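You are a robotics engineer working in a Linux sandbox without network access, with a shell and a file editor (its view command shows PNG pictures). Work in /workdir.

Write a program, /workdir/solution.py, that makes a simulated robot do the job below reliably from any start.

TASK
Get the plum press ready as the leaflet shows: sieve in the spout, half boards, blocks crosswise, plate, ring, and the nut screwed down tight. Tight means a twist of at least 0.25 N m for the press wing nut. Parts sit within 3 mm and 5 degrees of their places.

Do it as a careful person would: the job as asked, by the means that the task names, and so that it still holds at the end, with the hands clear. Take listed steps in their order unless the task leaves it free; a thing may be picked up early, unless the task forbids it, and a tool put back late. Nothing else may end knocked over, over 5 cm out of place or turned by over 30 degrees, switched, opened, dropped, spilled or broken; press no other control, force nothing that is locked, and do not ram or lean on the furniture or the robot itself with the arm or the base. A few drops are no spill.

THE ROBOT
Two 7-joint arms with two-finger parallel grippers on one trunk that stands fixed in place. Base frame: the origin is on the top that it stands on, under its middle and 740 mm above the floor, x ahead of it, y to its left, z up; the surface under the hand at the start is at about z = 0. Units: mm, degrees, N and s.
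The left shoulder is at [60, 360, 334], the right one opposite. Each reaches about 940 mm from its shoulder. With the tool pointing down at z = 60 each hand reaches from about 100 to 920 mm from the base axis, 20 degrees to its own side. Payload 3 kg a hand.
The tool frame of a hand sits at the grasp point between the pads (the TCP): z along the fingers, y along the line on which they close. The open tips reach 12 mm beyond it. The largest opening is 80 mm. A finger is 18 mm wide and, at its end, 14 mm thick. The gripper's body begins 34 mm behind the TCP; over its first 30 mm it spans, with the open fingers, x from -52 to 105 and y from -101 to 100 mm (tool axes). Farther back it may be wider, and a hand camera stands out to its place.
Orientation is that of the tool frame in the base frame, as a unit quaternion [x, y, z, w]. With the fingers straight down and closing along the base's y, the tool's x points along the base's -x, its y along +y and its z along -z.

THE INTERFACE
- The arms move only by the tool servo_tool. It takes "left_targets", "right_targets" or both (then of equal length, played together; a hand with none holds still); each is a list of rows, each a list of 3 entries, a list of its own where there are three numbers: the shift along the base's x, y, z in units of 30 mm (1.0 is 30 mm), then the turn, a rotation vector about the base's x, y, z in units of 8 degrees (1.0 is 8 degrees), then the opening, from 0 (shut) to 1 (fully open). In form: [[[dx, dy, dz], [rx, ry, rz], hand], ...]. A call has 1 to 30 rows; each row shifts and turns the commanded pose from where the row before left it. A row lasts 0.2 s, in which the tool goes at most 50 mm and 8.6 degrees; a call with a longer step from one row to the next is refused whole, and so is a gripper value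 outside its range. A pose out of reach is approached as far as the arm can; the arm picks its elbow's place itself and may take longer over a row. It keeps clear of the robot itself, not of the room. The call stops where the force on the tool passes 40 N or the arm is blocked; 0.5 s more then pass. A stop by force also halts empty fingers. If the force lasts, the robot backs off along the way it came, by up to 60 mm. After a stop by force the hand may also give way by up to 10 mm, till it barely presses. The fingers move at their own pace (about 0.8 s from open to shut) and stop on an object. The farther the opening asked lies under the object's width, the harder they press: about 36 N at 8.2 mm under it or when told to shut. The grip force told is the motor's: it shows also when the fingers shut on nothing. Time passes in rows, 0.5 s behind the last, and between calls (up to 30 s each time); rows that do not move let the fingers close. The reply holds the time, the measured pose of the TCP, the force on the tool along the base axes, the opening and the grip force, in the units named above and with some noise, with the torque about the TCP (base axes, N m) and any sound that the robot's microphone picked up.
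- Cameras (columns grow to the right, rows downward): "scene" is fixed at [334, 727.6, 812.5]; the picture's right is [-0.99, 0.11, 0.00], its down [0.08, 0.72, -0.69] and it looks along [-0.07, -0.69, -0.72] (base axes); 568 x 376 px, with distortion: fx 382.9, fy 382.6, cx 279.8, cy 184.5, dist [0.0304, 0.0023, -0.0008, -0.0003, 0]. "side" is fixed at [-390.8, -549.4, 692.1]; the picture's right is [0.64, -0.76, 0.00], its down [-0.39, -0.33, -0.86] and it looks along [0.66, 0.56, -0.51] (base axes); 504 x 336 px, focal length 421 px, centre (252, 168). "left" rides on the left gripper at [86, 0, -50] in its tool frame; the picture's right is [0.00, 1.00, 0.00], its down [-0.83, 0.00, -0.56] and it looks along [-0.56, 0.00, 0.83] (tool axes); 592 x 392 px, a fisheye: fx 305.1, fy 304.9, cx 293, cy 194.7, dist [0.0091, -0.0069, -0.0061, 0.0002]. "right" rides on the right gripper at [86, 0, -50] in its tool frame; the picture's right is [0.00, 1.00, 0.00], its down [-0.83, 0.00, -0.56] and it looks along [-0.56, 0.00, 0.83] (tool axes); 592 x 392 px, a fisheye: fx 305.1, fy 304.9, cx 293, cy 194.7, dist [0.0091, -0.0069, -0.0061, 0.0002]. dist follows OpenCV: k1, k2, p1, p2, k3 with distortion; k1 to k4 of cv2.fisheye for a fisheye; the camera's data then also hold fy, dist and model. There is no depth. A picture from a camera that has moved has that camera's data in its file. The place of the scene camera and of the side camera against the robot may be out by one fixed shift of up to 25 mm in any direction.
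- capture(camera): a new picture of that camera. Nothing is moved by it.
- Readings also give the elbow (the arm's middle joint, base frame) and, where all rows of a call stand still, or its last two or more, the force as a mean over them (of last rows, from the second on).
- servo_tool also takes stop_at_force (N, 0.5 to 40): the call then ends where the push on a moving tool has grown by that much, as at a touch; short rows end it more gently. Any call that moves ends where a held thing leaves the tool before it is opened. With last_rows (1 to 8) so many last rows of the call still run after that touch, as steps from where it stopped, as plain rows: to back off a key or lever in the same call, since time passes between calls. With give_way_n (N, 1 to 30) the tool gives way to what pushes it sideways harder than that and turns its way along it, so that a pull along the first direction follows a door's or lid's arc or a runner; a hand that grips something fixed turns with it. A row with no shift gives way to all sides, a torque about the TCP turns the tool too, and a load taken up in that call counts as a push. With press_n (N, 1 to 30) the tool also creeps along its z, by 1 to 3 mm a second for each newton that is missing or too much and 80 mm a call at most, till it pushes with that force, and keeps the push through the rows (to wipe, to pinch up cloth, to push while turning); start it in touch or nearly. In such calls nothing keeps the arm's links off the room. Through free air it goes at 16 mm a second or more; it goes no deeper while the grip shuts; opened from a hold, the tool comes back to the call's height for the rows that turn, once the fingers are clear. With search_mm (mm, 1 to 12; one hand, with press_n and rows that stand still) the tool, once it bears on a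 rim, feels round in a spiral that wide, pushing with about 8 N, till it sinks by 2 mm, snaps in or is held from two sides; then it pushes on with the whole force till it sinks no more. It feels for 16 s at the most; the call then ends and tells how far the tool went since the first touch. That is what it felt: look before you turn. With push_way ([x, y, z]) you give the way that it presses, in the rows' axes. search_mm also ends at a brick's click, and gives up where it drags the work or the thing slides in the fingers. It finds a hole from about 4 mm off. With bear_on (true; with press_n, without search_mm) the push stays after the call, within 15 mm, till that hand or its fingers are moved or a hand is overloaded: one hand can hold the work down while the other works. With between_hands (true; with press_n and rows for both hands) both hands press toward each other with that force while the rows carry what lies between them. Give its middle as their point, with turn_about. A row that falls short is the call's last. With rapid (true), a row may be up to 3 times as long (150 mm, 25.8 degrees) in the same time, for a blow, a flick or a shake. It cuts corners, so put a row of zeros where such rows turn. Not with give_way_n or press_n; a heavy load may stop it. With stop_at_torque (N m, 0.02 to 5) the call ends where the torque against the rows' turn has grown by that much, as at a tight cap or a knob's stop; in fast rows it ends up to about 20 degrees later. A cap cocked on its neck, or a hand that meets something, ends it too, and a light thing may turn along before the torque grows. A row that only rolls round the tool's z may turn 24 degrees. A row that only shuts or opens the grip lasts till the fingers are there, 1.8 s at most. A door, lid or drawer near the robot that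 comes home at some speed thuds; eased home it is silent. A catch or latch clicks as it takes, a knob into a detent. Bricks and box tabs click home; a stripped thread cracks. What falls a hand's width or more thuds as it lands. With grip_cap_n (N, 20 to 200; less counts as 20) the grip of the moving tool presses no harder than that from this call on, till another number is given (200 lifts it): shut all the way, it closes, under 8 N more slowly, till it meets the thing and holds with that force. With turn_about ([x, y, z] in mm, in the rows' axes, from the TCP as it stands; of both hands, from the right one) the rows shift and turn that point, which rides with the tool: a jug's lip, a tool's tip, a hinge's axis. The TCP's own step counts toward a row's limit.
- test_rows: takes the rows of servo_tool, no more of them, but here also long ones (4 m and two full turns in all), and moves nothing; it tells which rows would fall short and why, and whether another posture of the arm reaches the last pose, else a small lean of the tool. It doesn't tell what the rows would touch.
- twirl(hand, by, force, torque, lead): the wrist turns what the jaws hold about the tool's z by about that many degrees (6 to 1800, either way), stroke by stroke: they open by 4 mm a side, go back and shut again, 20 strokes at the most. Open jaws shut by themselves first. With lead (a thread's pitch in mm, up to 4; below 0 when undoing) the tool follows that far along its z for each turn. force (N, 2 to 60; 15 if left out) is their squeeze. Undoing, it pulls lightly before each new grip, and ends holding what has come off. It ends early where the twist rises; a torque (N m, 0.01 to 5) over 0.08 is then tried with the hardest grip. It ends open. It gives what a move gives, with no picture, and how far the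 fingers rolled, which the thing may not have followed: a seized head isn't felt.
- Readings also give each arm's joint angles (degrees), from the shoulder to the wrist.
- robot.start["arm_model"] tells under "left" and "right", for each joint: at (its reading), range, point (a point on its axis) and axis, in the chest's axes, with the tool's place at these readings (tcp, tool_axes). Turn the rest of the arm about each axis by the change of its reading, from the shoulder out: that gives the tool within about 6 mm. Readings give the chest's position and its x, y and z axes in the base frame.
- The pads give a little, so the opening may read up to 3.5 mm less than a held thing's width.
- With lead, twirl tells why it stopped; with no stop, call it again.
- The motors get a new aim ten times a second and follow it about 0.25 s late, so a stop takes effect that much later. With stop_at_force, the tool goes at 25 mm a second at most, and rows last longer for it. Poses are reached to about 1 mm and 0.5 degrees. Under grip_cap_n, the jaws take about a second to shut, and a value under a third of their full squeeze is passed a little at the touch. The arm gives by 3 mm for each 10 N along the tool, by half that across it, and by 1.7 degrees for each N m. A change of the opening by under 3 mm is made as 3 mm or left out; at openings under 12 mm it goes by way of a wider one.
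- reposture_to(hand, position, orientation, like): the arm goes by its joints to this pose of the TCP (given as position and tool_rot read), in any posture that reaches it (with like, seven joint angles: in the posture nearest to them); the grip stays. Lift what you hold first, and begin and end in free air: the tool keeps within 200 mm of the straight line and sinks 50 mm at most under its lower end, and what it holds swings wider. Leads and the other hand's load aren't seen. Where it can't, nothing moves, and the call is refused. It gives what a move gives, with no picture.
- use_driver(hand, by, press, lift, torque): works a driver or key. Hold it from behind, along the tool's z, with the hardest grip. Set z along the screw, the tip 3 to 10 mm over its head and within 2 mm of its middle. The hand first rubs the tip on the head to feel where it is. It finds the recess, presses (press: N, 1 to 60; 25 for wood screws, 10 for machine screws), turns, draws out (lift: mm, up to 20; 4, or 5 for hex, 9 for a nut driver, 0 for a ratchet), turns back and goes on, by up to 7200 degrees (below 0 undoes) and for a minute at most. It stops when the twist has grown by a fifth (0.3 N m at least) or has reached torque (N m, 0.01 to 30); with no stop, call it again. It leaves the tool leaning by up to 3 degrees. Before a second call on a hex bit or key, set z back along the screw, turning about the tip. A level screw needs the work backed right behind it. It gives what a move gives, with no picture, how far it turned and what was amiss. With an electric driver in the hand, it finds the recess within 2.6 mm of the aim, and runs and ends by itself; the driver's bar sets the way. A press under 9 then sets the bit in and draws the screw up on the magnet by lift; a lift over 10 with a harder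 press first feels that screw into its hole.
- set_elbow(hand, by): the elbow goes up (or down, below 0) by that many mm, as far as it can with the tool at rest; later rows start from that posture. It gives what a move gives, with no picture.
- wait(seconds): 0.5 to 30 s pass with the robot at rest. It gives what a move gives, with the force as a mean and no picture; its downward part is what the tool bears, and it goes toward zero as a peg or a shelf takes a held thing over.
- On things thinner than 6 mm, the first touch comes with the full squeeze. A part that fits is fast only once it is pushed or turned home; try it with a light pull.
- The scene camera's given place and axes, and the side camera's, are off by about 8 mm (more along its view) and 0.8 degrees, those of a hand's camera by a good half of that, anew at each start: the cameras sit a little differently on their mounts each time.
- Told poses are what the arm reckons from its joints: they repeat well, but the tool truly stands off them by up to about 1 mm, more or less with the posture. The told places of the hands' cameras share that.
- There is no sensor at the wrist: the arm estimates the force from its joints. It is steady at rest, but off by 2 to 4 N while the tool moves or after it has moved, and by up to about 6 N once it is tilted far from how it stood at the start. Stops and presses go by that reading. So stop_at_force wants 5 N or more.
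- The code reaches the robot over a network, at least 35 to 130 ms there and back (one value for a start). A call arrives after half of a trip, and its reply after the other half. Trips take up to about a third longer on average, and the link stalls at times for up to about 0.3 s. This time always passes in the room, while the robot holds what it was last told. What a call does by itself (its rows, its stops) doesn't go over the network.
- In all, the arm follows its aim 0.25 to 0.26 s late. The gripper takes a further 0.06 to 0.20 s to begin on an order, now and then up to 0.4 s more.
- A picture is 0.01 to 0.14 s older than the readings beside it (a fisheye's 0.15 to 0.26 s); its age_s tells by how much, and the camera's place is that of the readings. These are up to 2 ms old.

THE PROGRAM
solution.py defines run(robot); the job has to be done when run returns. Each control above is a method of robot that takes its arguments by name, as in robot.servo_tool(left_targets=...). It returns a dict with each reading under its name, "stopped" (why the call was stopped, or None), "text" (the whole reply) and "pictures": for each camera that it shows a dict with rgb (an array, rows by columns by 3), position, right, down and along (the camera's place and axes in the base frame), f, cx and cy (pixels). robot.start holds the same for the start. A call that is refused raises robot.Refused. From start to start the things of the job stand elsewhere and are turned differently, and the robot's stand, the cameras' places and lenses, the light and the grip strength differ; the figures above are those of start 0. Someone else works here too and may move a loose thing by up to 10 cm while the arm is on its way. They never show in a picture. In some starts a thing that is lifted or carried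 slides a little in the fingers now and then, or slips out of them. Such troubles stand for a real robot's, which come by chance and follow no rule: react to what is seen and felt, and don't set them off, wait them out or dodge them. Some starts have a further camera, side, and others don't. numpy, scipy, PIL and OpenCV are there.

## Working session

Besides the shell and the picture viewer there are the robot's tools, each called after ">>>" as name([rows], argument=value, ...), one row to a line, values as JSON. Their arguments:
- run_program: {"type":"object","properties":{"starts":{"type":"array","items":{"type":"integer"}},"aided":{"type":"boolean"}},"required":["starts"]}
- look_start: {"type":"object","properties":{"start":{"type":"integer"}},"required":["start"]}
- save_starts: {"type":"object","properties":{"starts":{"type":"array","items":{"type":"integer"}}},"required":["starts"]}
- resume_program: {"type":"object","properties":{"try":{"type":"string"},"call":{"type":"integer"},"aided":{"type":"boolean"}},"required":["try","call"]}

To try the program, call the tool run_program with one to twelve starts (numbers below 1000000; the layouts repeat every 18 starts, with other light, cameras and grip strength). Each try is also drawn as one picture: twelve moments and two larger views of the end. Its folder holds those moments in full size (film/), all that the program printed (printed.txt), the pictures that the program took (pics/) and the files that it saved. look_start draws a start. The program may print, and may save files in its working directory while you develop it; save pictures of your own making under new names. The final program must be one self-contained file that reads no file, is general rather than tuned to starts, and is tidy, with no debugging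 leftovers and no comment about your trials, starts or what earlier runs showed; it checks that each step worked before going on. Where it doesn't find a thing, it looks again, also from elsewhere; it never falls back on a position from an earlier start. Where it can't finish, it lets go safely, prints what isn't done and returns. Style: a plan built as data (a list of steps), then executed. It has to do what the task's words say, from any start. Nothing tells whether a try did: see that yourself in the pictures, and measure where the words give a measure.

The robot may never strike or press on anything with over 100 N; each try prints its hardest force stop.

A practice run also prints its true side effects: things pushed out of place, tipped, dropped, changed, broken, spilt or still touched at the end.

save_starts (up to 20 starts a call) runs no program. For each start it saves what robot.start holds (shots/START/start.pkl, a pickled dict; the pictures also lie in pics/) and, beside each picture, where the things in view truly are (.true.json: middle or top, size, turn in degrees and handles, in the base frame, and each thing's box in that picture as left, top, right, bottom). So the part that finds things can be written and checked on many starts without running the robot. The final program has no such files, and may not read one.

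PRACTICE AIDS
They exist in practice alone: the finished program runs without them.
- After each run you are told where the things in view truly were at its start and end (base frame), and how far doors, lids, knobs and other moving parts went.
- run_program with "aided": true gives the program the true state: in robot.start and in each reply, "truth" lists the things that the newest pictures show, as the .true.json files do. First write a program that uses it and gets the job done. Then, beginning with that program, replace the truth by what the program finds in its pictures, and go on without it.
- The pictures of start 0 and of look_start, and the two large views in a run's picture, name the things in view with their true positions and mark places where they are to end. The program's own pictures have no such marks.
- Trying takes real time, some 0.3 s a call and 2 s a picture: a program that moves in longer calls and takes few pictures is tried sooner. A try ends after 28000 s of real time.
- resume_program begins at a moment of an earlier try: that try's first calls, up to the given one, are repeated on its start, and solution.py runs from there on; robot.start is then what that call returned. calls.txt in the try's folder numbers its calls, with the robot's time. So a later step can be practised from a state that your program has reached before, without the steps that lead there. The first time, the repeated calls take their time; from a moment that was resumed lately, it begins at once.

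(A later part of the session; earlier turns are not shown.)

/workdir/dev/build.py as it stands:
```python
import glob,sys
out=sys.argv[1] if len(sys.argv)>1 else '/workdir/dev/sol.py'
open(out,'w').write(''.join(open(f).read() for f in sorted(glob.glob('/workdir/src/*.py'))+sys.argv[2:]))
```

```bash
cd /workdir && awk '/DROPPED sieve/{c++} c>=1' runs/025_start114/debug.txt | grep -v "travel\|fit press\|fit leaflet\|fit b\|fit p\|fit r\|fit n\|STEP\|SETBACK\|FORGET\|REACH\|jaws" | cut -c1-200 | head -48; cat dev/pic.py
```

```text
[67 90] DROPPED sieve [-86.5 -41.4 306.4]
[68 92]   INSPECT [264. 110. 321.] ['sieve']
[90 114]   STRAY sieve None 0 []
[90 114]   INSPECT [351. 151.   0.] ['sieve']
[110 134]   STRAY sieve None 0 []
[110 134]   INSPECT [351. 151.   0.] ['sieve']
[130 154]   STRAY sieve None 0 []
[130 154]   INSPECT [161. 151.   0.] ['sieve']
[150 174]   STRAY sieve None 0 []
[150 174]   INSPECT [351. -39.   0.] ['sieve']
[170 192]   STRAY sieve None 0 []
[170 192]   INSPECT [161. -39.   0.] ['sieve']
[190 211]   STRAY sieve None 0 []
[190 211]   INSPECT [351. 341.   0.] ['sieve']
[210 233]   STRAY sieve None 0 []
[210 233]   INSPECT [161. 341.   0.] ['sieve']
[210 233]   INSPECT [541. 151.   0.] ['sieve']
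[230 257]   STRAY sieve None 0 []
[230 257]   INSPECT [541. -39.   0.] ['sieve']
[250 277]   STRAY sieve None 0 []
[250 277]   INSPECT [ 351. -229.    0.] ['sieve']
[274 306]   STRAY sieve None 0 []
[274 306]   INSPECT [ 161. -229.    0.] ['sieve']
[294 323]   STRAY sieve sieve [ 65. -23.  15.] tilt 180 110 [([65.0, -24.0, 15.0], 180)]
[294 323]    fit sieve  0.84 moved [-0.  0. -0.  0.  0.  0.] at [ 65.1 -23.3  29. ]  pic 278
[300 346]   GRASP 13.0 ('sieve [ 65. -23.  15.] tilt 180', np.float64(31.4), np.float64(40.7))
[302 347]    fit sieve  0.50 moved [8.2 2.2 0.  0.  0.  0. ] at [ 73.3 -21.1  29. ] pic 302 best of 2
[303 348]   INSPECT [ 73. -21.  15.] ['sieve']
[324 364]   STRAY sieve None 0 []
[324 364]   INSPECT [161. -39.   0.] ['sieve']
[344 380]   STRAY sieve sieve [ 67. -23.  14.] tilt 173 70 [([65.0, -24.0, 15.0], 180)]
[344 380]    fit sieve  0.74 moved [ 0.3  0.   0.2 -0.1  0.6  0. ] at [ 69.  -22.7  28.8]  pic 328
[347 393]   GRASP 13.0 ('sieve [ 67. -23.  14.] tilt 172', np.float64(31.4), np.float64(42.7))
[349 394]    fit sieve  0.25 moved [ 6.   2.2  1.   0.4  0.4 -0. ] at [ 75.  -20.6  29.8] pic 349 best of 2
[350 395]   INSPECT [ 73. -21.  15.] ['sieve']
[371 410]   STRAY sieve None 0 []
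[371 410]   INSPECT [161. -39.   0.] ['sieve']
[391 428]   STRAY sieve sieve [ 67. -23.  14.] tilt 172 73 [([65.0, -24.0, 15.0], 180)]
[391 428]    fit sieve  0.75 moved [ 0.1 -0.   0.2  0.   0.1 -0. ] at [ 68.9 -22.3  28.5]  pic 375
[394 440]   GRASP 13.0 ('sieve [ 67. -23.  14.] tilt 172', np.float64(31.4), np.float64(36.6))
[396 441]    fit sieve  0.67 moved [-0.9 -0.1  2.7 -0.2 -2.5  0. ] at [ 68.  -22.4  31.2] pic 396 best of 2
[397 442]   INSPECT [ 67. -23.  17.] ['sieve']
[418 457]   STRAY sieve None 0 []
[418 457]   INSPECT [161. -39.   0.] ['sieve']
[438 474]   STRAY sieve sieve [ 67. -23.  14.] tilt 173 74 [([65.0, -24.0, 15.0], 180)]
[438 474]    fit sieve  0.73 moved [ 0.2 -0.1 -0.1  0.4  0.6  0. ] at [ 68.4 -22.7  28. ]  pic 422
[443 495]   GRASP 13.0 ('sieve [ 67. -23.  14.] tilt 173', np.float64(31.8), np.float64(37.5))
[445 496]    fit sieve  0.56 moved [-1.7 -0.5  0.8 -1.  -2.2 -0. ] at [ 66.6 -23.2  28.8] pic 445 best of 2
# usage: pic.py run out cols scale n1 n2 ... : montage of the looks with my call numbers, fits drawn in
import sys,glob,pickle; sys.path.insert(0,'/workdir/dev')
from sol import *
import json
def load(run):
    D=pickle.load(open(f'/workdir/runs/{run}/debug.pkl','rb'))
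    fs=[f for f in sorted(glob.glob(f'/workdir/runs/{run}/pics/*.png'),key=lambda f:int(f.split('/')[-1].split('_')[0])) if '/000_' not in f and 'scene' not in f]
    fs=fs[len(fs)-len(D[2]):]
    return D,{n:(f,h,w) for f,(n,h,w) in zip(fs,D[2])}
def view(entry,mount):
    f,h,w=entry; j=json.load(open(f[:-3]+'json')); j=j.get('camera',j); j['rgb']=cv2.imread(f)[...,::-1].copy(); return View(j,mount.copy(),w),j['rgb']
def draw(im,v,body,col,sc):
    i=body.shape.visible(put(inv(body.pose),v.eye))
    for x,y in (v.project(put(body.pose,body.shape.points[i]))+.5)*sc-.5: cv2.circle(im,(int(round(x)),int(round(y))),1 if sc>1.4 else 0,col,-1)
def mont(ims,cols,out):
    while len(ims)%cols: ims.append(ims[0]*0)
    cv2.imwrite(out,np.vstack([np.hstack(ims[r:r+cols]) for r in range(0,len(ims),cols)]))
if __name__=='__main__':
    run,out,cols,sc=sys.argv[1],sys.argv[2],int(sys.argv[3]),float(sys.argv[4]); D,P=load(run); ims=[]
    for n in map(int,sys.argv[5:]):
        n=min(P,key=lambda m:abs(m-n)); fits=[s for s in D[0] if s[0]==n and s[1] in KINDS]
        im=cv2.resize(cv2.imread(P[n][0]),None,fx=sc,fy=sc,interpolation=cv2.INTER_CUBIC)
        if fits:
            s=max(fits,key=lambda s:s[4]); v,_=view(P[n],s[5]); draw(im,v,Body(KINDS[s[1]].shape,s[3]),(0,255,0),sc)
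        cv2.putText(im,f'{n} {P[n][1]}',(3,14),0,.5,(0,255,255),1); ims.append(im)
    mont(ims,cols,out)
```

```bash
cd /workdir && python dev/build.py && python dev/pic.py 025_start114 tmp/v.png 3 1 278 302 308 349 396 445; awk '/DROPPED sieve/{c++} c>=1' runs/025_start114/debug.txt | grep -v "travel\|fit press\|fit leaflet\|fit b\|fit p\|fit r\|fit n\|STEP\|FORGET\|jaws\|INSPECT\|STRAY sieve None\|not where" | cut -c1-200 | awk '/drawn into/{c++} c>=1' | head -40
```

```text
[997 1158] SETBACK Setback('the sieve had to be drawn into the open')
[1000 1165]   REACH right [373.  78.  28. -45.  33.  -2.] opening 44.3716721750591
[1000 1165]   GRASP 13.0 ('sieve [130.   2.  12.] tilt 176', np.float64(31.4), np.float64(32.6))
[1002 1166]    fit sieve  0.60 moved [-7.8  5.1  0.1  1.5  0.4  0. ] at [122.9   8.3  26.5] pic 1002 best of 2
[1024 1181]   STRAY sieve sieve [122.   8.  14.] tilt 176 182 [([123.0, 7.0, 15.0], 180)]
[1024 1181]    fit sieve  0.88 moved [ 0.   0.  -0.7 -0.2  0.3 -0. ] at [121.6   8.5  27.9]  pic 1008
[1027 1193]   REACH right [380.  80.  27. -25.  39.  -4.] opening 44.40000000000002
[1027 1193]   GRASP 13.0 ('sieve [122.   8.  13.] tilt 176', np.float64(31.4), np.float64(32.1))
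[1029 1194]    fit sieve  0.93 moved [-0.8 -0.8  0.8  1.9 -1.8  0. ] at [120.8   7.7  28.7] pic 1029 
[1031 1197]   slide right err [-0.   0.4  0.   0.1 -0.2 -0.2] F [-2.4  1.  -0.5] w 44.8 None
[1035 1201]    fit sieve in hand 0.74 moved [-0.7 -1.1 -0.3  5.4  3.9 -3.7] at [119.8   6.7  73.2] pic 1035 best of 235
[1035 1201]   SET_ASIDE False
[1035 1201]   MEETINGS 8 [(array([378.,  48., 315.,  -7.,  -2.,  95.]), array([473., -59., 318., -20., -59., -10.]))]
[1039 1217]    fit sieve in hand 0.77 moved [-1.1 -1.5 -0.4 -4.2 -4.1 -3.1] at [303.8 -80.7 315.2] pic 1039 best of 235
[1039 1217] SETBACK Setback('the sieve has slid in the fingers')
[1039 1217]   SET_ASIDE False
[1039 1217]   MEETINGS 8 [(array([264.,  35., 340.,  10., -44., 102.]), array([578., -70., 354., -30., -17.,  26.]))]
[1043 1230]    fit sieve in hand 0.81 moved [-0.6  0.9  0.9  0.3 -0.1  0.3] at [ 268.1 -208.9  334.7] pic 1043 best of 2
[1047 1243]   slide left err [-0.5 -0.4  0.4 -0.   0.1 -0. ] F [-0.3 -0.1 -0.6] w 57.0 None
[1052 1250]    fit sieve in hand 0.81 moved [ 2.3  1.4 -0.8  0.9 -2.4  3.2] at [ 269.8 -207.4  334.5] pic 1052 
[1052 1250]   HAND_OVER True
[1052 1250] SETBACK Setback('the part had to change its hold')
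[1058 1260]    fit sieve in hand 0.90 moved [-0.1 -0.9 -0.7 -1.2 -1.4  0.1] at [233.9 150.4 114.9] pic 1058 
[1059 1261]   slide left err [-0.6  0.   0.1  0.2 -0.1  0. ] F [ 1.7 -1.6 -0.3] w 42.4 None
[1061 1262]    fit sieve in hand 0.93 moved [ 0.9 -0.8  0.2 -0.6 -0.5  0.2] at [234.1 149.2 116.5] pic 1061 
[1063 1263]   STOPPED servo_tool stopped in row 13 (left hand): the force on the tool changed by as much as was asked; the commanded pose now lies on the row's line, as far along as the tool got
[1063 1266]   slide left err [ 0.7 -0.6  1.9 -0.1 -0.1  0. ] F [ 2.  -2.   0.9] w 42.4 stopped in row 13 (left hand): the force on the tool changed by as much as was asked; the commanded pose now lies
[1067 1270]    fit sieve  0.90 moved [-0.8  1.3 -0.8  0.7  0.2  0. ] at [233.9 150.1  84.5]  pic 1067
[1067 1270]   ERROR sieve 0.4 [  0.    0.3   0.3   0.4  -0.7 135.1]
[1070 1276]   REACH left [399. -67.  31. -33.  38.   0.] opening 27.0
[1070 1276]   GRASP 13.0 ('board [215.   3.  14.] tilt 0', np.int64(14), np.float64(9.0))
[1074 1280]   slide left err [ 0.1  0.1  0.2 -0.2 -0.2  0. ] F [ 2.6 -2.2  0.7] w 27.6 None
[1083 1291]   slide left err [ 0.3 -0.5 -0.1  0.  -0.2  0.1] F [ 1.2 -2.6  0.5] w 12.4 None
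[1086 1297]   slide left err [ 0.1  0.2  0.2 -0.3  0.1  0.2] F [ 1.3 -0.5  1.2] w 12.4 None
[1090 1302]   slide left err [ 0.2 -0.8  1.1 -0.1  0.1 -0.2] F [ 1.8 -1.2  2.3] w 12.4 None
[1094 1305]   ERROR board 0.4 [ 0.2 -0.   0.1 -0.3 -0.4 -0.3]
[1099 1318]   REACH right [ 433.   48.   30. -112.   52.    0.] opening 27.0
[1099 1318]   GRASP 13.0 ('board [336. -23.  13.] tilt 0', np.int64(14), np.float64(12.6))
[1103 1322]   slide right err [-0.2  0.  -0.2 -0.2  0.2  0.1] F [-0.9 -2.3  1.1] w 27.6 None
[1109 1326]   SOUND ['heard: thud']
```

View /workdir/tmp/v.png

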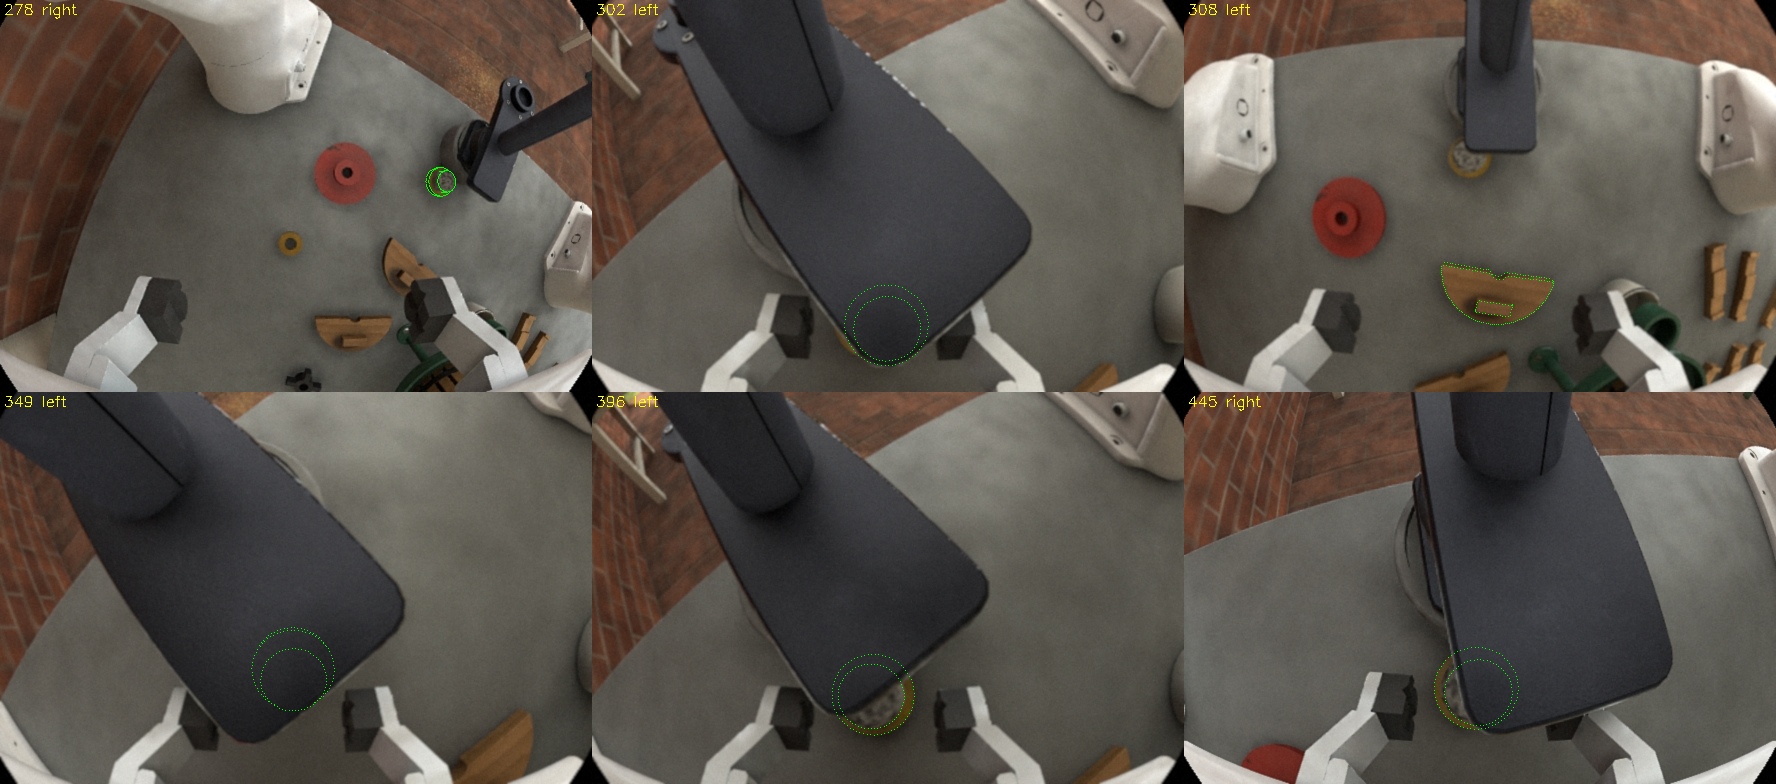

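```bash
cd /workdir && awk '/STEP layer 1, block 2/{c++} c>=1' runs/025_start122/debug.txt | grep -v "travel\|fit press\|fit leaflet\|STEP\|jaws\|slide\|REACH\|STOPPED.*force on" | awk '{ if ($3=="fit" && $0 !~ /in hand/ && $0 !~ /best of/ && $5>0.72) next; print }' | cut -c1-170 | head -120
```

```text
[257 353]   GRASP 13.0 ('block [218. 416.  11.] tilt 0', np.int64(24), np.float64(12.7))
[259 354]    fit block  0.10 moved [  0.    0.2  22.  180.   -3.3  -0. ] at [217.6 416.6  22. ] pic 259 best of 4
[259 354]   FORGET block [218. 417.  11.] tilt 180
[259 354] SETBACK Setback('the block is not where it was')
[260 356]   INSPECT [218. 417.  11.] ['block']
[281 371]   STRAY block block [297. 440.  12.] tilt 0 140 [([296.0, 440.0, 11.0], 0)]
[281 371]   ERROR sieve 0.8 [ 0.5  0.4 -0.   0.3  0.9 75. ]
[281 371]    fit block  0.71 moved [-0.1 -0.2  0.1  0.   0.  -0.5] at [464.5 317.2   0.7]  pic 265
[284 383]   GRASP 13.0 ('block [297. 440.  12.] tilt 0', np.int64(24), np.float64(9.7))
[292 391]    fit block in hand 0.92 moved [-0.4  0.2  0.2  0.1 -0.3  0.6] at [296.2 441.   45.5] pic 292 
[294 393] DROPPED block [-10.7 216.4 131.3]
[295 395] SETBACK Setback('the block slipped out of the hand')
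[296 397]   INSPECT [339. 366. 142.] ['block']
[317 411]   STRAY block block [330. 388.  11.] tilt 0 188 [([330.0, 388.0, 11.0], 0)]
[317 411]   ERROR sieve 1.0 [ 0.5 -0.3 -0.7  0.2  0.7 75.1]
[317 411]   INSPECT [350. 150.  -0.] []
[337 431]   ERROR block 1.2 [  -0.1   -0.7   -0.2   -0.2   -3.1 -179.9]
[337 431]   ERROR board 0.9 [-0.5  0.  -0.5 -0.9  0.2  0.5]
[337 431]   ERROR board 1.9 [-0.6  0.1 -1.9 -0.5  0.4 -1. ]
[337 431]   ERROR sieve 1.7 [-0.2 -0.3 -1.7  0.7  1.2 75.2]
[337 431]    fit nut  0.64 moved [ 0.5 -1.2 -0.1  0.   0.   0.2] at [471.2  55.4  -0.3]  pic 321
[340 443]   GRASP 13.0 ('block [330. 388.  11.] tilt 0', np.int64(24), np.float64(9.9))
[348 451]    fit block in hand 0.92 moved [-0.5  0.2  0.3 -0.1 -0.3 -0. ] at [330.  387.3  44.9] pic 348 
[352 456]    fit block in hand 0.90 moved [ 0.2  0.3 -0.1  0.1 -0.   0.1] at [350.2 182.4 294.4] pic 352 
[355 462]    fit block in hand 0.91 moved [ 0.1  0.2 -0.1  0.  -0.1 -0.1] at [349.9 182.5 199.4] pic 355 
[361 470]   ERROR block 0.8 [ 0.3 -0.3  0.6 -0.4  0.2  0. ]
[364 477]   GRASP 13.0 ('block [464. 317.  12.] tilt 0', np.int64(24), np.float64(9.2))
[372 485]    fit block in hand 0.92 moved [-0.4  0.8 -0.4  0.2  0.   0. ] at [464.  318.8  44.3] pic 372 
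[374 485]   SOUND ['heard: thud']
[374 488] DROPPED block [113.9 169.4 231.2]
[375 490] SETBACK Setback('the block slipped out of the hand')
[376 492]   INSPECT [464. 319. 242.] ['block']
[397 506]   STRAY block block [465. 318.  12.] tilt 0 127 [([465.0, 319.0, 11.0], 0)]
[397 506]   ERROR block 1.0 [ 0.8  0.1  0.5 -0.4 -0.2  0. ]
[397 506]   INSPECT [350. 150.  -0.] []
[417 527]   ERROR block 1.0 [ 0.4  0.6  0.2  1.7 -0.1  0.1]
[417 527]   ERROR block 0.6 [   0.1   -0.2    0.6    0.2   -1.2 -179.9]
[417 527]   ERROR board 1.1 [-0.5 -0.  -0.7 -1.   0.4  0.3]
[417 527]   ERROR board 1.2 [-0.4 -0.  -1.2 -0.7  0.5 -1. ]
[417 527]   ERROR sieve 1.0 [ 0.4 -0.2 -0.8  0.9  0.8 75.2]
[417 527]    fit nut  0.62 moved [-0.1  0.4  0.   0.   0.  -0.3] at [471.1  55.4  -0.5]  pic 401
[420 539]   GRASP 13.0 ('block [465. 317.  12.] tilt 0', np.int64(24), np.float64(10.3))
[428 547]    fit block in hand 0.91 moved [ 0.6  0.2 -0.9  0.2 -0.1  0.3] at [464.8 318.6  45.1] pic 428 
[430 547]   SOUND ['heard: thud']
[430 547]   STOPPED servo_tool stopped in row 16 (left hand): the held thing left the tool; the commanded pose is now the measured one
[430 551] SETBACK Setback('the block slipped out of the hand')
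[431 553]   INSPECT [442. 255. 306.] ['block']
[452 566]   STRAY block block [454. 274.  11.] tilt 0 151 [([454.0, 275.0, 11.0], 0)]
[452 566]   ERROR block 1.3 [  -0.1   -1.1   -0.5   -0.2   -3.5 -179.9]
[452 566]   ERROR block 0.6 [ 0.3 -0.4 -0.4 -0.9 -0.   0.2]
[452 566]   ERROR board 1.0 [-0.5 -0.2 -0.6 -0.8  0.4  0.7]
[452 566]    fit nut  0.70 moved [ 0.3 -0.3 -0.4  0.   0.   0.1] at [471.4  55.1  -0.9]  pic 436
[452 566]   INSPECT [350. 150.  -0.] []
[472 587]   ERROR block 1.8 [ 0.4  1.   0.4  3.  -0.5  0.1]
[472 587]   ERROR block 1.8 [   0.2   -0.9    0.5    0.8   -4.7 -179.8]
[472 587]   ERROR board 1.1 [-0.4 -0.  -0.7 -1.6  0.5 -0.9]
[472 587]   ERROR board 0.9 [-0.5 -0.1 -0.4 -1.4  0.1  0.5]
[472 587]   ERROR sieve 1.0 [ 0.5 -0.2 -0.6  0.7  0.6 75.2]
[472 587]    fit nut  0.63 moved [-0.   0.2  0.   0.   0.   0.1] at [471.4  55.3  -0.9]  pic 456
[475 600]   GRASP 13.0 ('block [472. 204.  12.] tilt 0', np.int64(24), np.float64(21.9))
[483 607]    fit block in hand 0.70 moved [ 1.3  0.9 -3.9  1.6 -2.8  0. ] at [472.4 206.   42.5] pic 483 best of 235
[486 613]    fit block in hand 0.74 moved [  9.8   5.3  -5.8  13.3 -28.4  -0.2] at [481.6 210.3  80.9] pic 486 best of 235
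[486 613]   SET_ASIDE False
[486 613]   MEETINGS 8 [(array([690., -54., 129., -87.,  60.,  45.]), array([489.,  19., 135., -36.,  35., -25.]))]
[491 633]    fit block in hand 0.97 moved [ 0.4  1.  -0.4  0.1 -1.7  0.9] at [ 481.9 -208.3  109.1] pic 491 
[494 634]   SOUND ['heard: thud']
[494 634]   STOPPED servo_tool stopped in row 5 (left hand): the held thing left the tool; the commanded pose is now the measured one
[494 636] SETBACK Setback('the right arm was held up: stopped in row 5 (left hand): the held thing left the tool; the commanded pose is now the measured one')
[498 641] SETBACK Setback('the block slipped out of the hand')
[499 642]   INSPECT [350. 150.  -0.] ['block']
[520 658]   STRAY block block [454. 275.  12.] tilt 9 2 [([454.0, 275.0, 11.0], 0)]
[520 658]   ERROR block 0.8 [   0.1   -0.3    0.5    0.4   -2.  -179.9]
[520 658]   ERROR block 2.6 [ 0.3  1.6 -0.   4.4 -0.1  0.1]
[520 658]   UNDO block [351. 182. 189.] tilt 3
[520 658]   ERROR board 1.1 [-0.6  0.  -1.  -1.2  0.9 -0.9]
[520 658]   ERROR board 0.9 [-0.5  0.  -0.5 -1.   0.3  0.3]
[520 658]   ERROR sieve 0.9 [ 0.5 -0.  -0.4  1.   0.6 75.2]
[520 658]    fit nut  0.63 moved [-0.2  0.   0.   0.   0.   0.1] at [471.2  55.3  -0.9]  pic 504
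[520 658]   INSPECT [350. 150.  -0.] ['block']
[540 677]   STRAY block None 0 []
[540 677]   ERROR block 0.6 [   0.2   -0.3    0.3    0.3   -1.4 -180. ]
[540 677]   ERROR board 1.1 [-0.5 -0.  -1.1 -1.2  0.9 -1. ]
[540 677]   ERROR board 0.8 [-0.5  0.  -0.5  0.5  0.4 -0.1]
[540 677]   ERROR sieve 1.0 [ 0.4  0.1 -0.7  1.   0.6 75.2]
[540 677]    fit nut  0.61 moved [-0.2 -0.   0.1  0.   0.  -0.1] at [471.   55.3  -0.8]  pic 524
[540 677]   INSPECT [540. 150.  -0.] ['block']
[560 697]   STRAY block None 0 []
[560 697]    fit nut  0.65 moved [-0.1  0.7 -0.   0.   0.   0.3] at [470.9  56.   -0.8]  pic 544
[560 697]   INSPECT [350. -40.  -0.] ['block']
[580 716]   STRAY block block [ 480. -233.   11.] tilt 0 279 [([480.0, -232.0, 11.0], 0)]
[580 716] SETBACK Setback('an earlier step has to be done again')
[583 731]   GRASP 13.0 ('block [350. 182. 189.] tilt 3', np.float64(24.4), np.float64(31.1))
[591 742]    fit block in hand 0.86 moved [-0.  -0.4 -1.2  0.1 -0.8  0.6] at [349.9 182.5 293.7] pic 591 
[595 765]    fit block in hand 0.94 moved [ 0.   0.6  0.1 -0.2  0.3  0.1] at [342.2 571.2  44.7] pic 595 
[599 771]   SET_ASIDE True
[599 771] SETBACK Setback('the part had to change its hold')
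[600 772]   INSPECT [350. 150.  -0.] []
[621 790]   ERROR block 0.6 [   0.2   -0.3    0.3    0.4   -1.4 -180. ]
[621 790]   ERROR board 1.0 [-0.4 -0.  -1.  -0.6  0.5 -1. ]
[621 790]   ERROR board 0.9 [-0.5  0.2 -0.3  1.5  0.3 -0.1]
[621 790]   ERROR sieve 1.2 [ 0.2 -0.1 -1.1  1.1  1.  75.2]
[621 790]    fit nut  0.61 moved [-0.6 -0.7  0.1  0.   0.  -0.1] at [471.2  55.3  -1.2]  pic 605
[624 805]   GRASP 13.0 ('block [340. 570.  11.] tilt 0', np.int64(24), np.float64(10.4))
[630 810]   STOPPED servo_tool stopped in row 5 (left hand): the held thing left the tool; the commanded pose is now the measured one
[630 811] SETBACK Setback('the block slipped out of the hand')
[631 812]   INSPECT [339. 569.  57.] ['block']
[652 832]   STRAY block block [337. 571.  11.] tilt 0 271 [([337.0, 571.0, 11.0], 0)]
[655 844]   GRASP 13.0 ('block [337. 571.  11.] tilt 0', np.int64(24), np.float64(10.4))
[663 852]    fit block in hand 0.91 moved [ 0.1 -0.1  0.8  0.  -0.3 -0.1] at [336.3 570.9  45.1] pic 663 
[665 852]   SOUND ['heard: thud']
[665 852]   STOPPED servo_tool stopped in row 8 (left hand): the held thing left the tool; the commanded pose is now the measured one
[665 854] SETBACK Setback('the block slipped out of the hand')
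[666 856]   INSPECT [402. 382. 178.] ['block']
[687 875]   STRAY block block [400. 403.  11.] tilt 0 190 [([400.0, 403.0, 11.0], 0)]
[687 875]   INSPECT [350. 150.  -0.] []
[707 896]   ERROR block 1.5 [   0.2   -0.7    0.4    0.6   -3.8 -179.9]
[707 896]   ERROR board 1.0 [-0.5  0.2 -0.4  1.6  0.3 -0. ]
[707 896]   ERROR board 1.3 [-0.4  0.  -1.2 -0.5  0.4 -1. ]
[707 896]   ERROR sieve 1.1 [ 0.2 -0.2 -0.9  1.1  1.  75.2]
[707 896]    fit nut  0.63 moved [ 0.5 -0.1 -0.1  0.   0.   0.3] at [471.6  55.2  -1.3]  pic 691
```

```bash
cd /workdir && awk '/STEP layer 2, block 2/{c++} c>=1' runs/025_start122/debug.txt | grep -v "travel\|fit press\|fit leaflet\|STEP\|jaws\|slide\|REACH\|STOPPED.*force on\|ERROR" | awk '{ if ($3=="fit" && $0 !~ /best of/ && ($5>0.72 || $7>0.72 && $5=="in")) next; print }' | cut -c1-170 | head -90
```

```text
[763 991]   GRASP 13.0 ('block [278. 339.  11.] tilt 0', np.int64(24), np.float64(30.1))
[780 1047]   SET_ASIDE True
[780 1047] SETBACK Setback('the part had to change its hold')
[783 1055]   GRASP 13.0 ('block [ 480. -270.   11.] tilt 0', np.int64(24), np.float64(10.6))
[812 1102]   GRASP 13.0 ('block [454. 274.  12.] tilt 0', np.float64(24.0), np.float64(29.5))
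[822 1110]   SOUND ['heard: thud']
[822 1116] DROPPED block [ -0.3 -32.1 310.1]
[823 1118] SETBACK Setback('the block slipped out of the hand')
[823 1118]   INSPECT [350. 150.  -0.] ['block']
[844 1134]   STRAY block block [317. 150. 206.] tilt 3 2 [([318.0, 151.0, 206.0], 0)]
[844 1134]    fit nut  0.59 moved [-0.1  0.2  0.1  0.   0.   0.9] at [471.6  55.4  -1.2]  pic 828
[844 1134]   INSPECT [350. 150.  -0.] ['block']
[864 1154]   STRAY block None 0 []
[864 1154]    fit nut  0.62 moved [ 0.3 -0.4 -0.   0.   0.   0.2] at [471.9  55.   -1.3]  pic 848
[864 1154]   INSPECT [350. -40.  -0.] ['block']
[884 1174]   STRAY block block [367.  63.  12.] tilt 90 154 [([367.0, 64.0, 12.0], 90)]
[884 1174]    fit nut  0.70 moved [ 0.6  1.2  0.   0.   0.  -0.2] at [472.5  56.1  -1.2]  pic 868
[890 1197]   GRASP 13.0 ('block [367.  63.  12.] tilt 90', np.float64(22.0), np.float64(40.1))
[898 1204]    fit block in hand 0.40 moved [  2.9  -2.6 -11.4 -10.1 -13.9   0.4] at [363.8  52.2  46.5] pic 898 best of 235
[901 1210]    fit block in hand 0.56 moved [ 15.3 -10.2 -30.1 -25.1 -34.5  -1.5] at [375.   44.7  67.9] pic 901 best of 235
[902 1214]   PUT_DOWN
[908 1224]   FORGET block [ 461. -189.   54.] tilt 90
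[908 1224] SETBACK Setback('the block was not to be seen in the hand')
[909 1225]   INSPECT [ 461. -189.   54.] ['block']
[930 1239]   STRAY block block [ 478. -194.   12.] tilt 90 246 [([478.0, -195.0, 12.0], 90)]
[933 1251]   GRASP 13.0 ('block [ 478. -194.   12.] tilt 90', np.float64(22.0), np.float64(30.2))
[941 1258]   SET_ASIDE False
[941 1258]   MEETINGS 8 [(array([434.,  40., 128.,  18.,  -1.,  69.]), array([549., -57., 132., -69.,  35.,  25.]))]
[967 1296]   HAND_OVER True
[967 1296] SETBACK Setback('the part had to change its hold')
[982 1318]   GRASP 13.0 None
[994 1375] SETBACK Setback('the block had to be drawn into the open')
[994 1375]   GRASP 13.0 None
[994 1375]   GRASP 8.0 None
[994 1375]   FORGET block [191. 245.  11.] tilt 0
[994 1375] SETBACK Setback("the block can't be got at")
[995 1406]   INSPECT [191. 245.  11.] ['block']
[1019 1444]   STRAY block block [185. 242.  11.] tilt 3 127 [([185.0, 242.0, 11.0], 0)]
[1019 1444]    fit ring  0.69 moved [ 1.6 -2.1 -0.   0.   0.   0. ] at [ 287.7 -168.6   -2. ]  pic 1003
[1019 1444]   GRASP 13.0 None
[1019 1444]   GRASP 8.0 None
[1019 1444]   FORGET block [185. 242.  12.] tilt 3
[1019 1444] SETBACK Setback("the block can't be got at")
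[1019 1444]   INSPECT [185. 242.  12.] ['block']
[1039 1486]   STRAY block block [185. 242.  11.] tilt 0 175 [([185.0, 242.0, 11.0], 0)]
[1039 1486]   GRASP 13.0 None
[1050 1543] SETBACK Setback('the block had to be drawn into the open')
[1053 1556]   GRASP 13.0 ('block [110. 168.  11.] tilt 0', np.int64(24), np.float64(25.0))
[1055 1557] SETBACK Setback('the block has shifted')
[1057 1559]   GRASP 13.0 ('block [110. 169.  11.] tilt 0', np.int64(24), np.float64(20.8))
[1067 1567]   STOPPED servo_tool stopped in row 29 (right hand): the arm was blocked (forearm on something outside); the commanded pose is now the measured one
[1067 1602] SETBACK Setback('the right arm was held up: stopped in row 29 (right hand): the arm was blocked (forearm on something outside); the commanded pose is now the 
[1075 1636]   SET_ASIDE True
[1075 1636] SETBACK Setback('the part had to change its hold')
[1078 1640]   GRASP 13.0 ('block [ 480. -190.   10.] tilt 0', np.int64(24), np.float64(9.3))
[1108 1679]   GRASP 13.0 ('plate [ 159. -157.    8.] tilt 0', np.int64(36), np.float64(4.8))
[1132 1716]   GRASP 13.0 ('ring [ 288. -169.    2.] tilt 0', np.float64(34.0), np.float64(17.0))
[1159 1754]   GRASP 13.0 ('nut [471.  57.  11.] tilt 0', np.int64(58), np.float64(7.7))
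[1161 1755]    fit nut  0.48 moved [ 1.4 -1.3 -0.2  0.   0.  -0.2] at [472.1  55.8  -1. ] pic 1161 best of 2
[1161 1755]   FORGET nut [472.  56.  11.] tilt 0
[1161 1755] SETBACK Setback('the nut is not where it was')
[1162 1756]   INSPECT [472.  56.  11.] ['nut']
[1183 1770]   STRAY nut nut [472.  56.  12.] tilt 0 32 [([472.0, 56.0, 12.0], 0)]
[1183 1770]    fit nut  0.58 moved [-0.  0. -0.  0. -0.  0.] at [471.8  55.7  -0. ]  pic 1167
[1186 1777]   GRASP 13.0 ('nut [472.  56.  12.] tilt 0', np.int64(58), np.float64(7.2))
[1188 1778]    fit nut  0.47 moved [-0.   0.1 -0.4  0.  -0.   0.1] at [471.8  55.7  -0.4] pic 1188 best of 2
[1188 1778]   FORGET nut [472.  56.  12.] tilt 0
[1188 1778] SETBACK Setback('the nut is not where it was')
[1189 1780]   INSPECT [472.  56.  12.] ['nut']
[1210 1794]   STRAY nut nut [472.  56.  12.] tilt 0 40 [([472.0, 56.0, 12.0], 0)]
[1210 1794]    fit nut  0.59 moved [-0.   0.  -0.2  0.   0.   0.1] at [471.7  55.8  -0.5]  pic 1194
[1213 1800]   GRASP 13.0 ('nut [472.  56.  12.] tilt 0', np.int64(58), np.float64(7.2))
[1215 1801]    fit nut  0.52 moved [ 0.4 -0.1 -0.3  0.   0.   0.1] at [472.1  55.7  -0.7] pic 1215 best of 2
[1219 1806]   STOPPED servo_tool stopped in row 5 (left hand): the held thing left the tool; the commanded pose is now the measured one
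[1219 1808] SETBACK Setback('the nut slipped out of the hand')
[1220 1809]   INSPECT [471.  55.  54.] ['nut']
[1241 1823]   STRAY nut nut [472.  56.  12.] tilt 1 35 [([473.0, 56.0, 12.0], 0)]
[1241 1823]    fit nut  0.60 moved [-0.   0.   0.1 -0.   0.  -0.1] at [472.2  56.   -0.2]  pic 1225
[1241 1823]   INSPECT [350. 150.  -0.] []
[1261 1839]    fit nut  0.64 moved [-0.1 -0.4 -0.2 -0.  -0.   0.3] at [472.1  55.6  -0.4]  pic 1245
[1264 1848]   GRASP 13.0 ('nut [472.  56.  12.] tilt 1', np.int64(58), np.float64(7.2))
[1266 1850]    fit nut  0.50 moved [ 0.4  0.4 -0.3  0.   0.  -0.2] at [472.5  56.   -0.7] pic 1266 best of 2
[1266 1850]   FORGET nut [473.  56.  11.] tilt 1
[1266 1850] SETBACK Setback('the nut is not where it was')
[1267 1851]   INSPECT [473.  56.  11.] ['nut']
[1288 1865]   STRAY nut nut [472.  56.  12.] tilt 0 35 [([473.0, 56.0, 12.0], 0)]
[1288 1865]    fit nut  0.59 moved [-0. -0. -0.  0.  0.  0.] at [472.5  56.   -0.1]  pic 1272
[1291 1872]   GRASP 13.0 ('nut [472.  56.  12.] tilt 0', np.int64(58), np.float64(7.2))
[1293 1873]    fit nut  0.54 moved [-0.1 -0.1 -0.3 -0.  -0.  -0.3] at [472.3  55.9  -0.4] pic 1293 best of 2
[1314 1901] END cpu 672
```

```bash
cd /workdir && awk '/^\[982 /{c++} c>=1' runs/025_start122/debug.txt | head -14 | cut -c1-260; python dev/pic.py 025_start122 tmp/v.png 3 1 483 898 1161 1188 990 1046; grep -h -B7 "drawn into" runs/02[1456]*/debug.txt | grep "slide" | cut -c1-130 | awk 'NR%2==0'
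```

```text
[982 1318]    fit block  0.97 moved [ 0.1  0.2  0.2 -0.1  0.2  0. ] at [350.2 117.6 212.3]  pic 982
[982 1318]    fit press  0.85 moved [-0.1  0.1  0.   0.   0.  -0. ] at [349.9 150.    0. ] pic 982 
[982 1318]   ERROR block 0.7 [ 0.4 -0.4  0.3  0.1  0.2  0.2]
[982 1318] STEP layer 3, block 2
[982 1318]   GRASP 13.0 None
[984 1352]   travel left [426.  51. 400. -51.  20.   0.] err [-0.9  0.1 -0.4 -0.3 -0.3 -0.2] q [-10. -18. -31. 123. -21.  89. -35.]
[988 1367]   jaws 80.0 -> 79.7 F [-2.3  1.7 -3.1]
[988 1367]   travel right [627.  75. 102.  69.  18. -36.] err [ 0.2  0.3 -0.5  0.1 -0.1  0.3] q [ 41.  37.  40. 118. -98.  46.   2.]
[988 1367]   REACH right [652.  75.  64.  69.  18. -36.] opening 80.0
[990 1368]    fit block  0.89 moved [-1.1  0.2 -0.2  0.   0.   0.3] at [192.7 247.5   0.1] pic 990 
[992 1370]   STOPPED servo_tool stopped in row 8 (right hand): the force on the tool changed by as much as was asked; the commanded pose now lies on the row's line, as far along as the tool got
[992 1372]   slide right err [ 0.4 -0.2  1.6 -0.2  0.4 -0.3] F [-1.1  1.8 -2.9] w 79.6 stopped in row 8 (right hand): the force on the tool changed by as much as was asked; the commanded pose now lies on the row's line, as far along as the tool got
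[993 1372]   STOPPED servo_tool stopped in row 3 (right hand): the force on the tool changed by as much as was asked; the commanded pose now lies on the row's line, as far along as the tool got
[993 1373]   slide right err [96.9 96.1  0.1 -0.1  0.1  0. ] F [-1.2  3.7 -1.1] w 79.6 stopped in row 3 (right hand): the force on the tool changed by as much as was asked; the commanded pose now lies on the row's line, as far along as the tool got
[285 469]   slide right err [-1.4 -1.1 -0.7  0.3  0.3  0.1] F [-3.4 -0.8  8.2] w 79.0 None
[285 498]   slide right err [ 1.4  1.7 -0.6  0.   0.5 -0.1] F [0.6 2.9 9.3] w 79.5 None
[323 596]   slide left err [ 1.2 -0.6 -0.6 -0.5 -0.3 -0. ] F [ 4.6 -6.1  8.4] w 80.1 None
[264 474]   slide left err [ 0.7 -0.1 -0.5 -0.4 -0.2  0.1] F [-2.2 -1.4  8.2] w 79.9 None
[301 556]   slide left err [-0.6 -0.5 -0.3 -0.2 -0.4 -0.1] F [-1.5 -1.7  9. ] w 79.9 None
[112 187]   slide right err [-44.9  18.8 -21.4   0.9   0.9   0.5] F [ 1.7  1.7 -3. ] w 79.9 stopped in row 14 (right hand): the fo
[129 268]   slide right err [-47.5  19.3 -20.6   0.6   0.6   0.2] F [ 1.8  1.  -3.4] w 79.9 stopped in row 13 (right hand): the fo
[146 351]   slide right err [-1.   0.8 -0.9  0.9  0.5  0.6] F [0.3 3.4 6.6] w 79.9 None
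[333 699]   slide right err [-12.   -4.7  -0.8  -0.7  -0.7  -0.1] F [ 1.4 -0.8 -1.6] w 79.7 stopped in row 7 (right hand): the for
[373 603]   slide left err [ 0.7 -0.9 -0.3 -0.2  0.2 -0.2] F [-0.4  2.8  9.6] w 79.9 None
[117 211]   slide left err [ 1.2 -1.6 -0.4 -0.4  0.1  0.2] F [1.5 0.1 8.1] w 80.0 None
[273 432]   slide right err [-0.3  1.2 -0.8  0.2 -0.9 -0.2] F [-0.1 -1.6  9.2] w 80.0 None
[112 189]   slide right err [-1.1  1.3 -0.6  0.8  0.3  0.1] F [-4.1  3.2 10.6] w 79.9 None
[333 512]   slide right err [-0.2  0.3 -0.6  0.  -0.4 -0. ] F [-0.5 -2.8  6.6] w 79.8 None
[294 518]   slide right err [ 2.   1.9 -1.1  0.7 -1.   0.2] F [3.2 2.7 8.2] w 80.0 None
[302 562]   slide right err [-0.6  1.  -0.8  0.5 -0.2  0. ] F [ 4.6 -0.2  6.5] w 79.6 None
[304 497]   slide left err [ 0.5 -1.  -0.3 -0.1  0.2 -0.2] F [-5.5 -0.5  7.7] w 79.6 None
[303 484]   slide right err [ 0.3  0.1 -0.3 -0.1  0.  -0.3] F [-2.4 -3.6  9. ] w 80.0 None
[378 571]   slide left err [ 0.8  1.4 -0.7 -0.1  0.2 -0. ] F [0.3 4.9 9.4] w 77.5 None
[656 942]   slide right err [-0.6 -0.8 -0.6 -0.6  0.   0. ] F [ 2.8 -3.6  9.1] w 79.6 None
[996 1157]   slide right err [-0.1  0.1 -1.3 -0.4  0.1 -0. ] F [-1.4 -4.   6.3] w 79.6 None
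[1630 2021]   slide left err [-0.1 -1.2 -0.9 -0.6 -0.1 -0.1] F [ 2.  -3.3  7.9] w 80.0 None
[1664 2099]   slide left err [-0.3 -1.5 -0.8  0.7 -0.1  0.1] F [ 0.8 -0.2  8. ] w 79.8 None
[993 1373]   slide right err [96.9 96.1  0.1 -0.1  0.1  0. ] F [-1.2  3.7 -1.1] w 79.6 stopped in row 3 (right hand): the force on
[1049 1541]   slide right err [-0.6  0.7 -0.7  0.   0.1  0. ] F [0.2 3.6 6.3] w 78.4 None
[393 639]   slide left err [ 0.3 -1.1 -0.3 -0.5 -0.2 -0.4] F [ 0.4 -5.3  8.4] w 79.9 None
```

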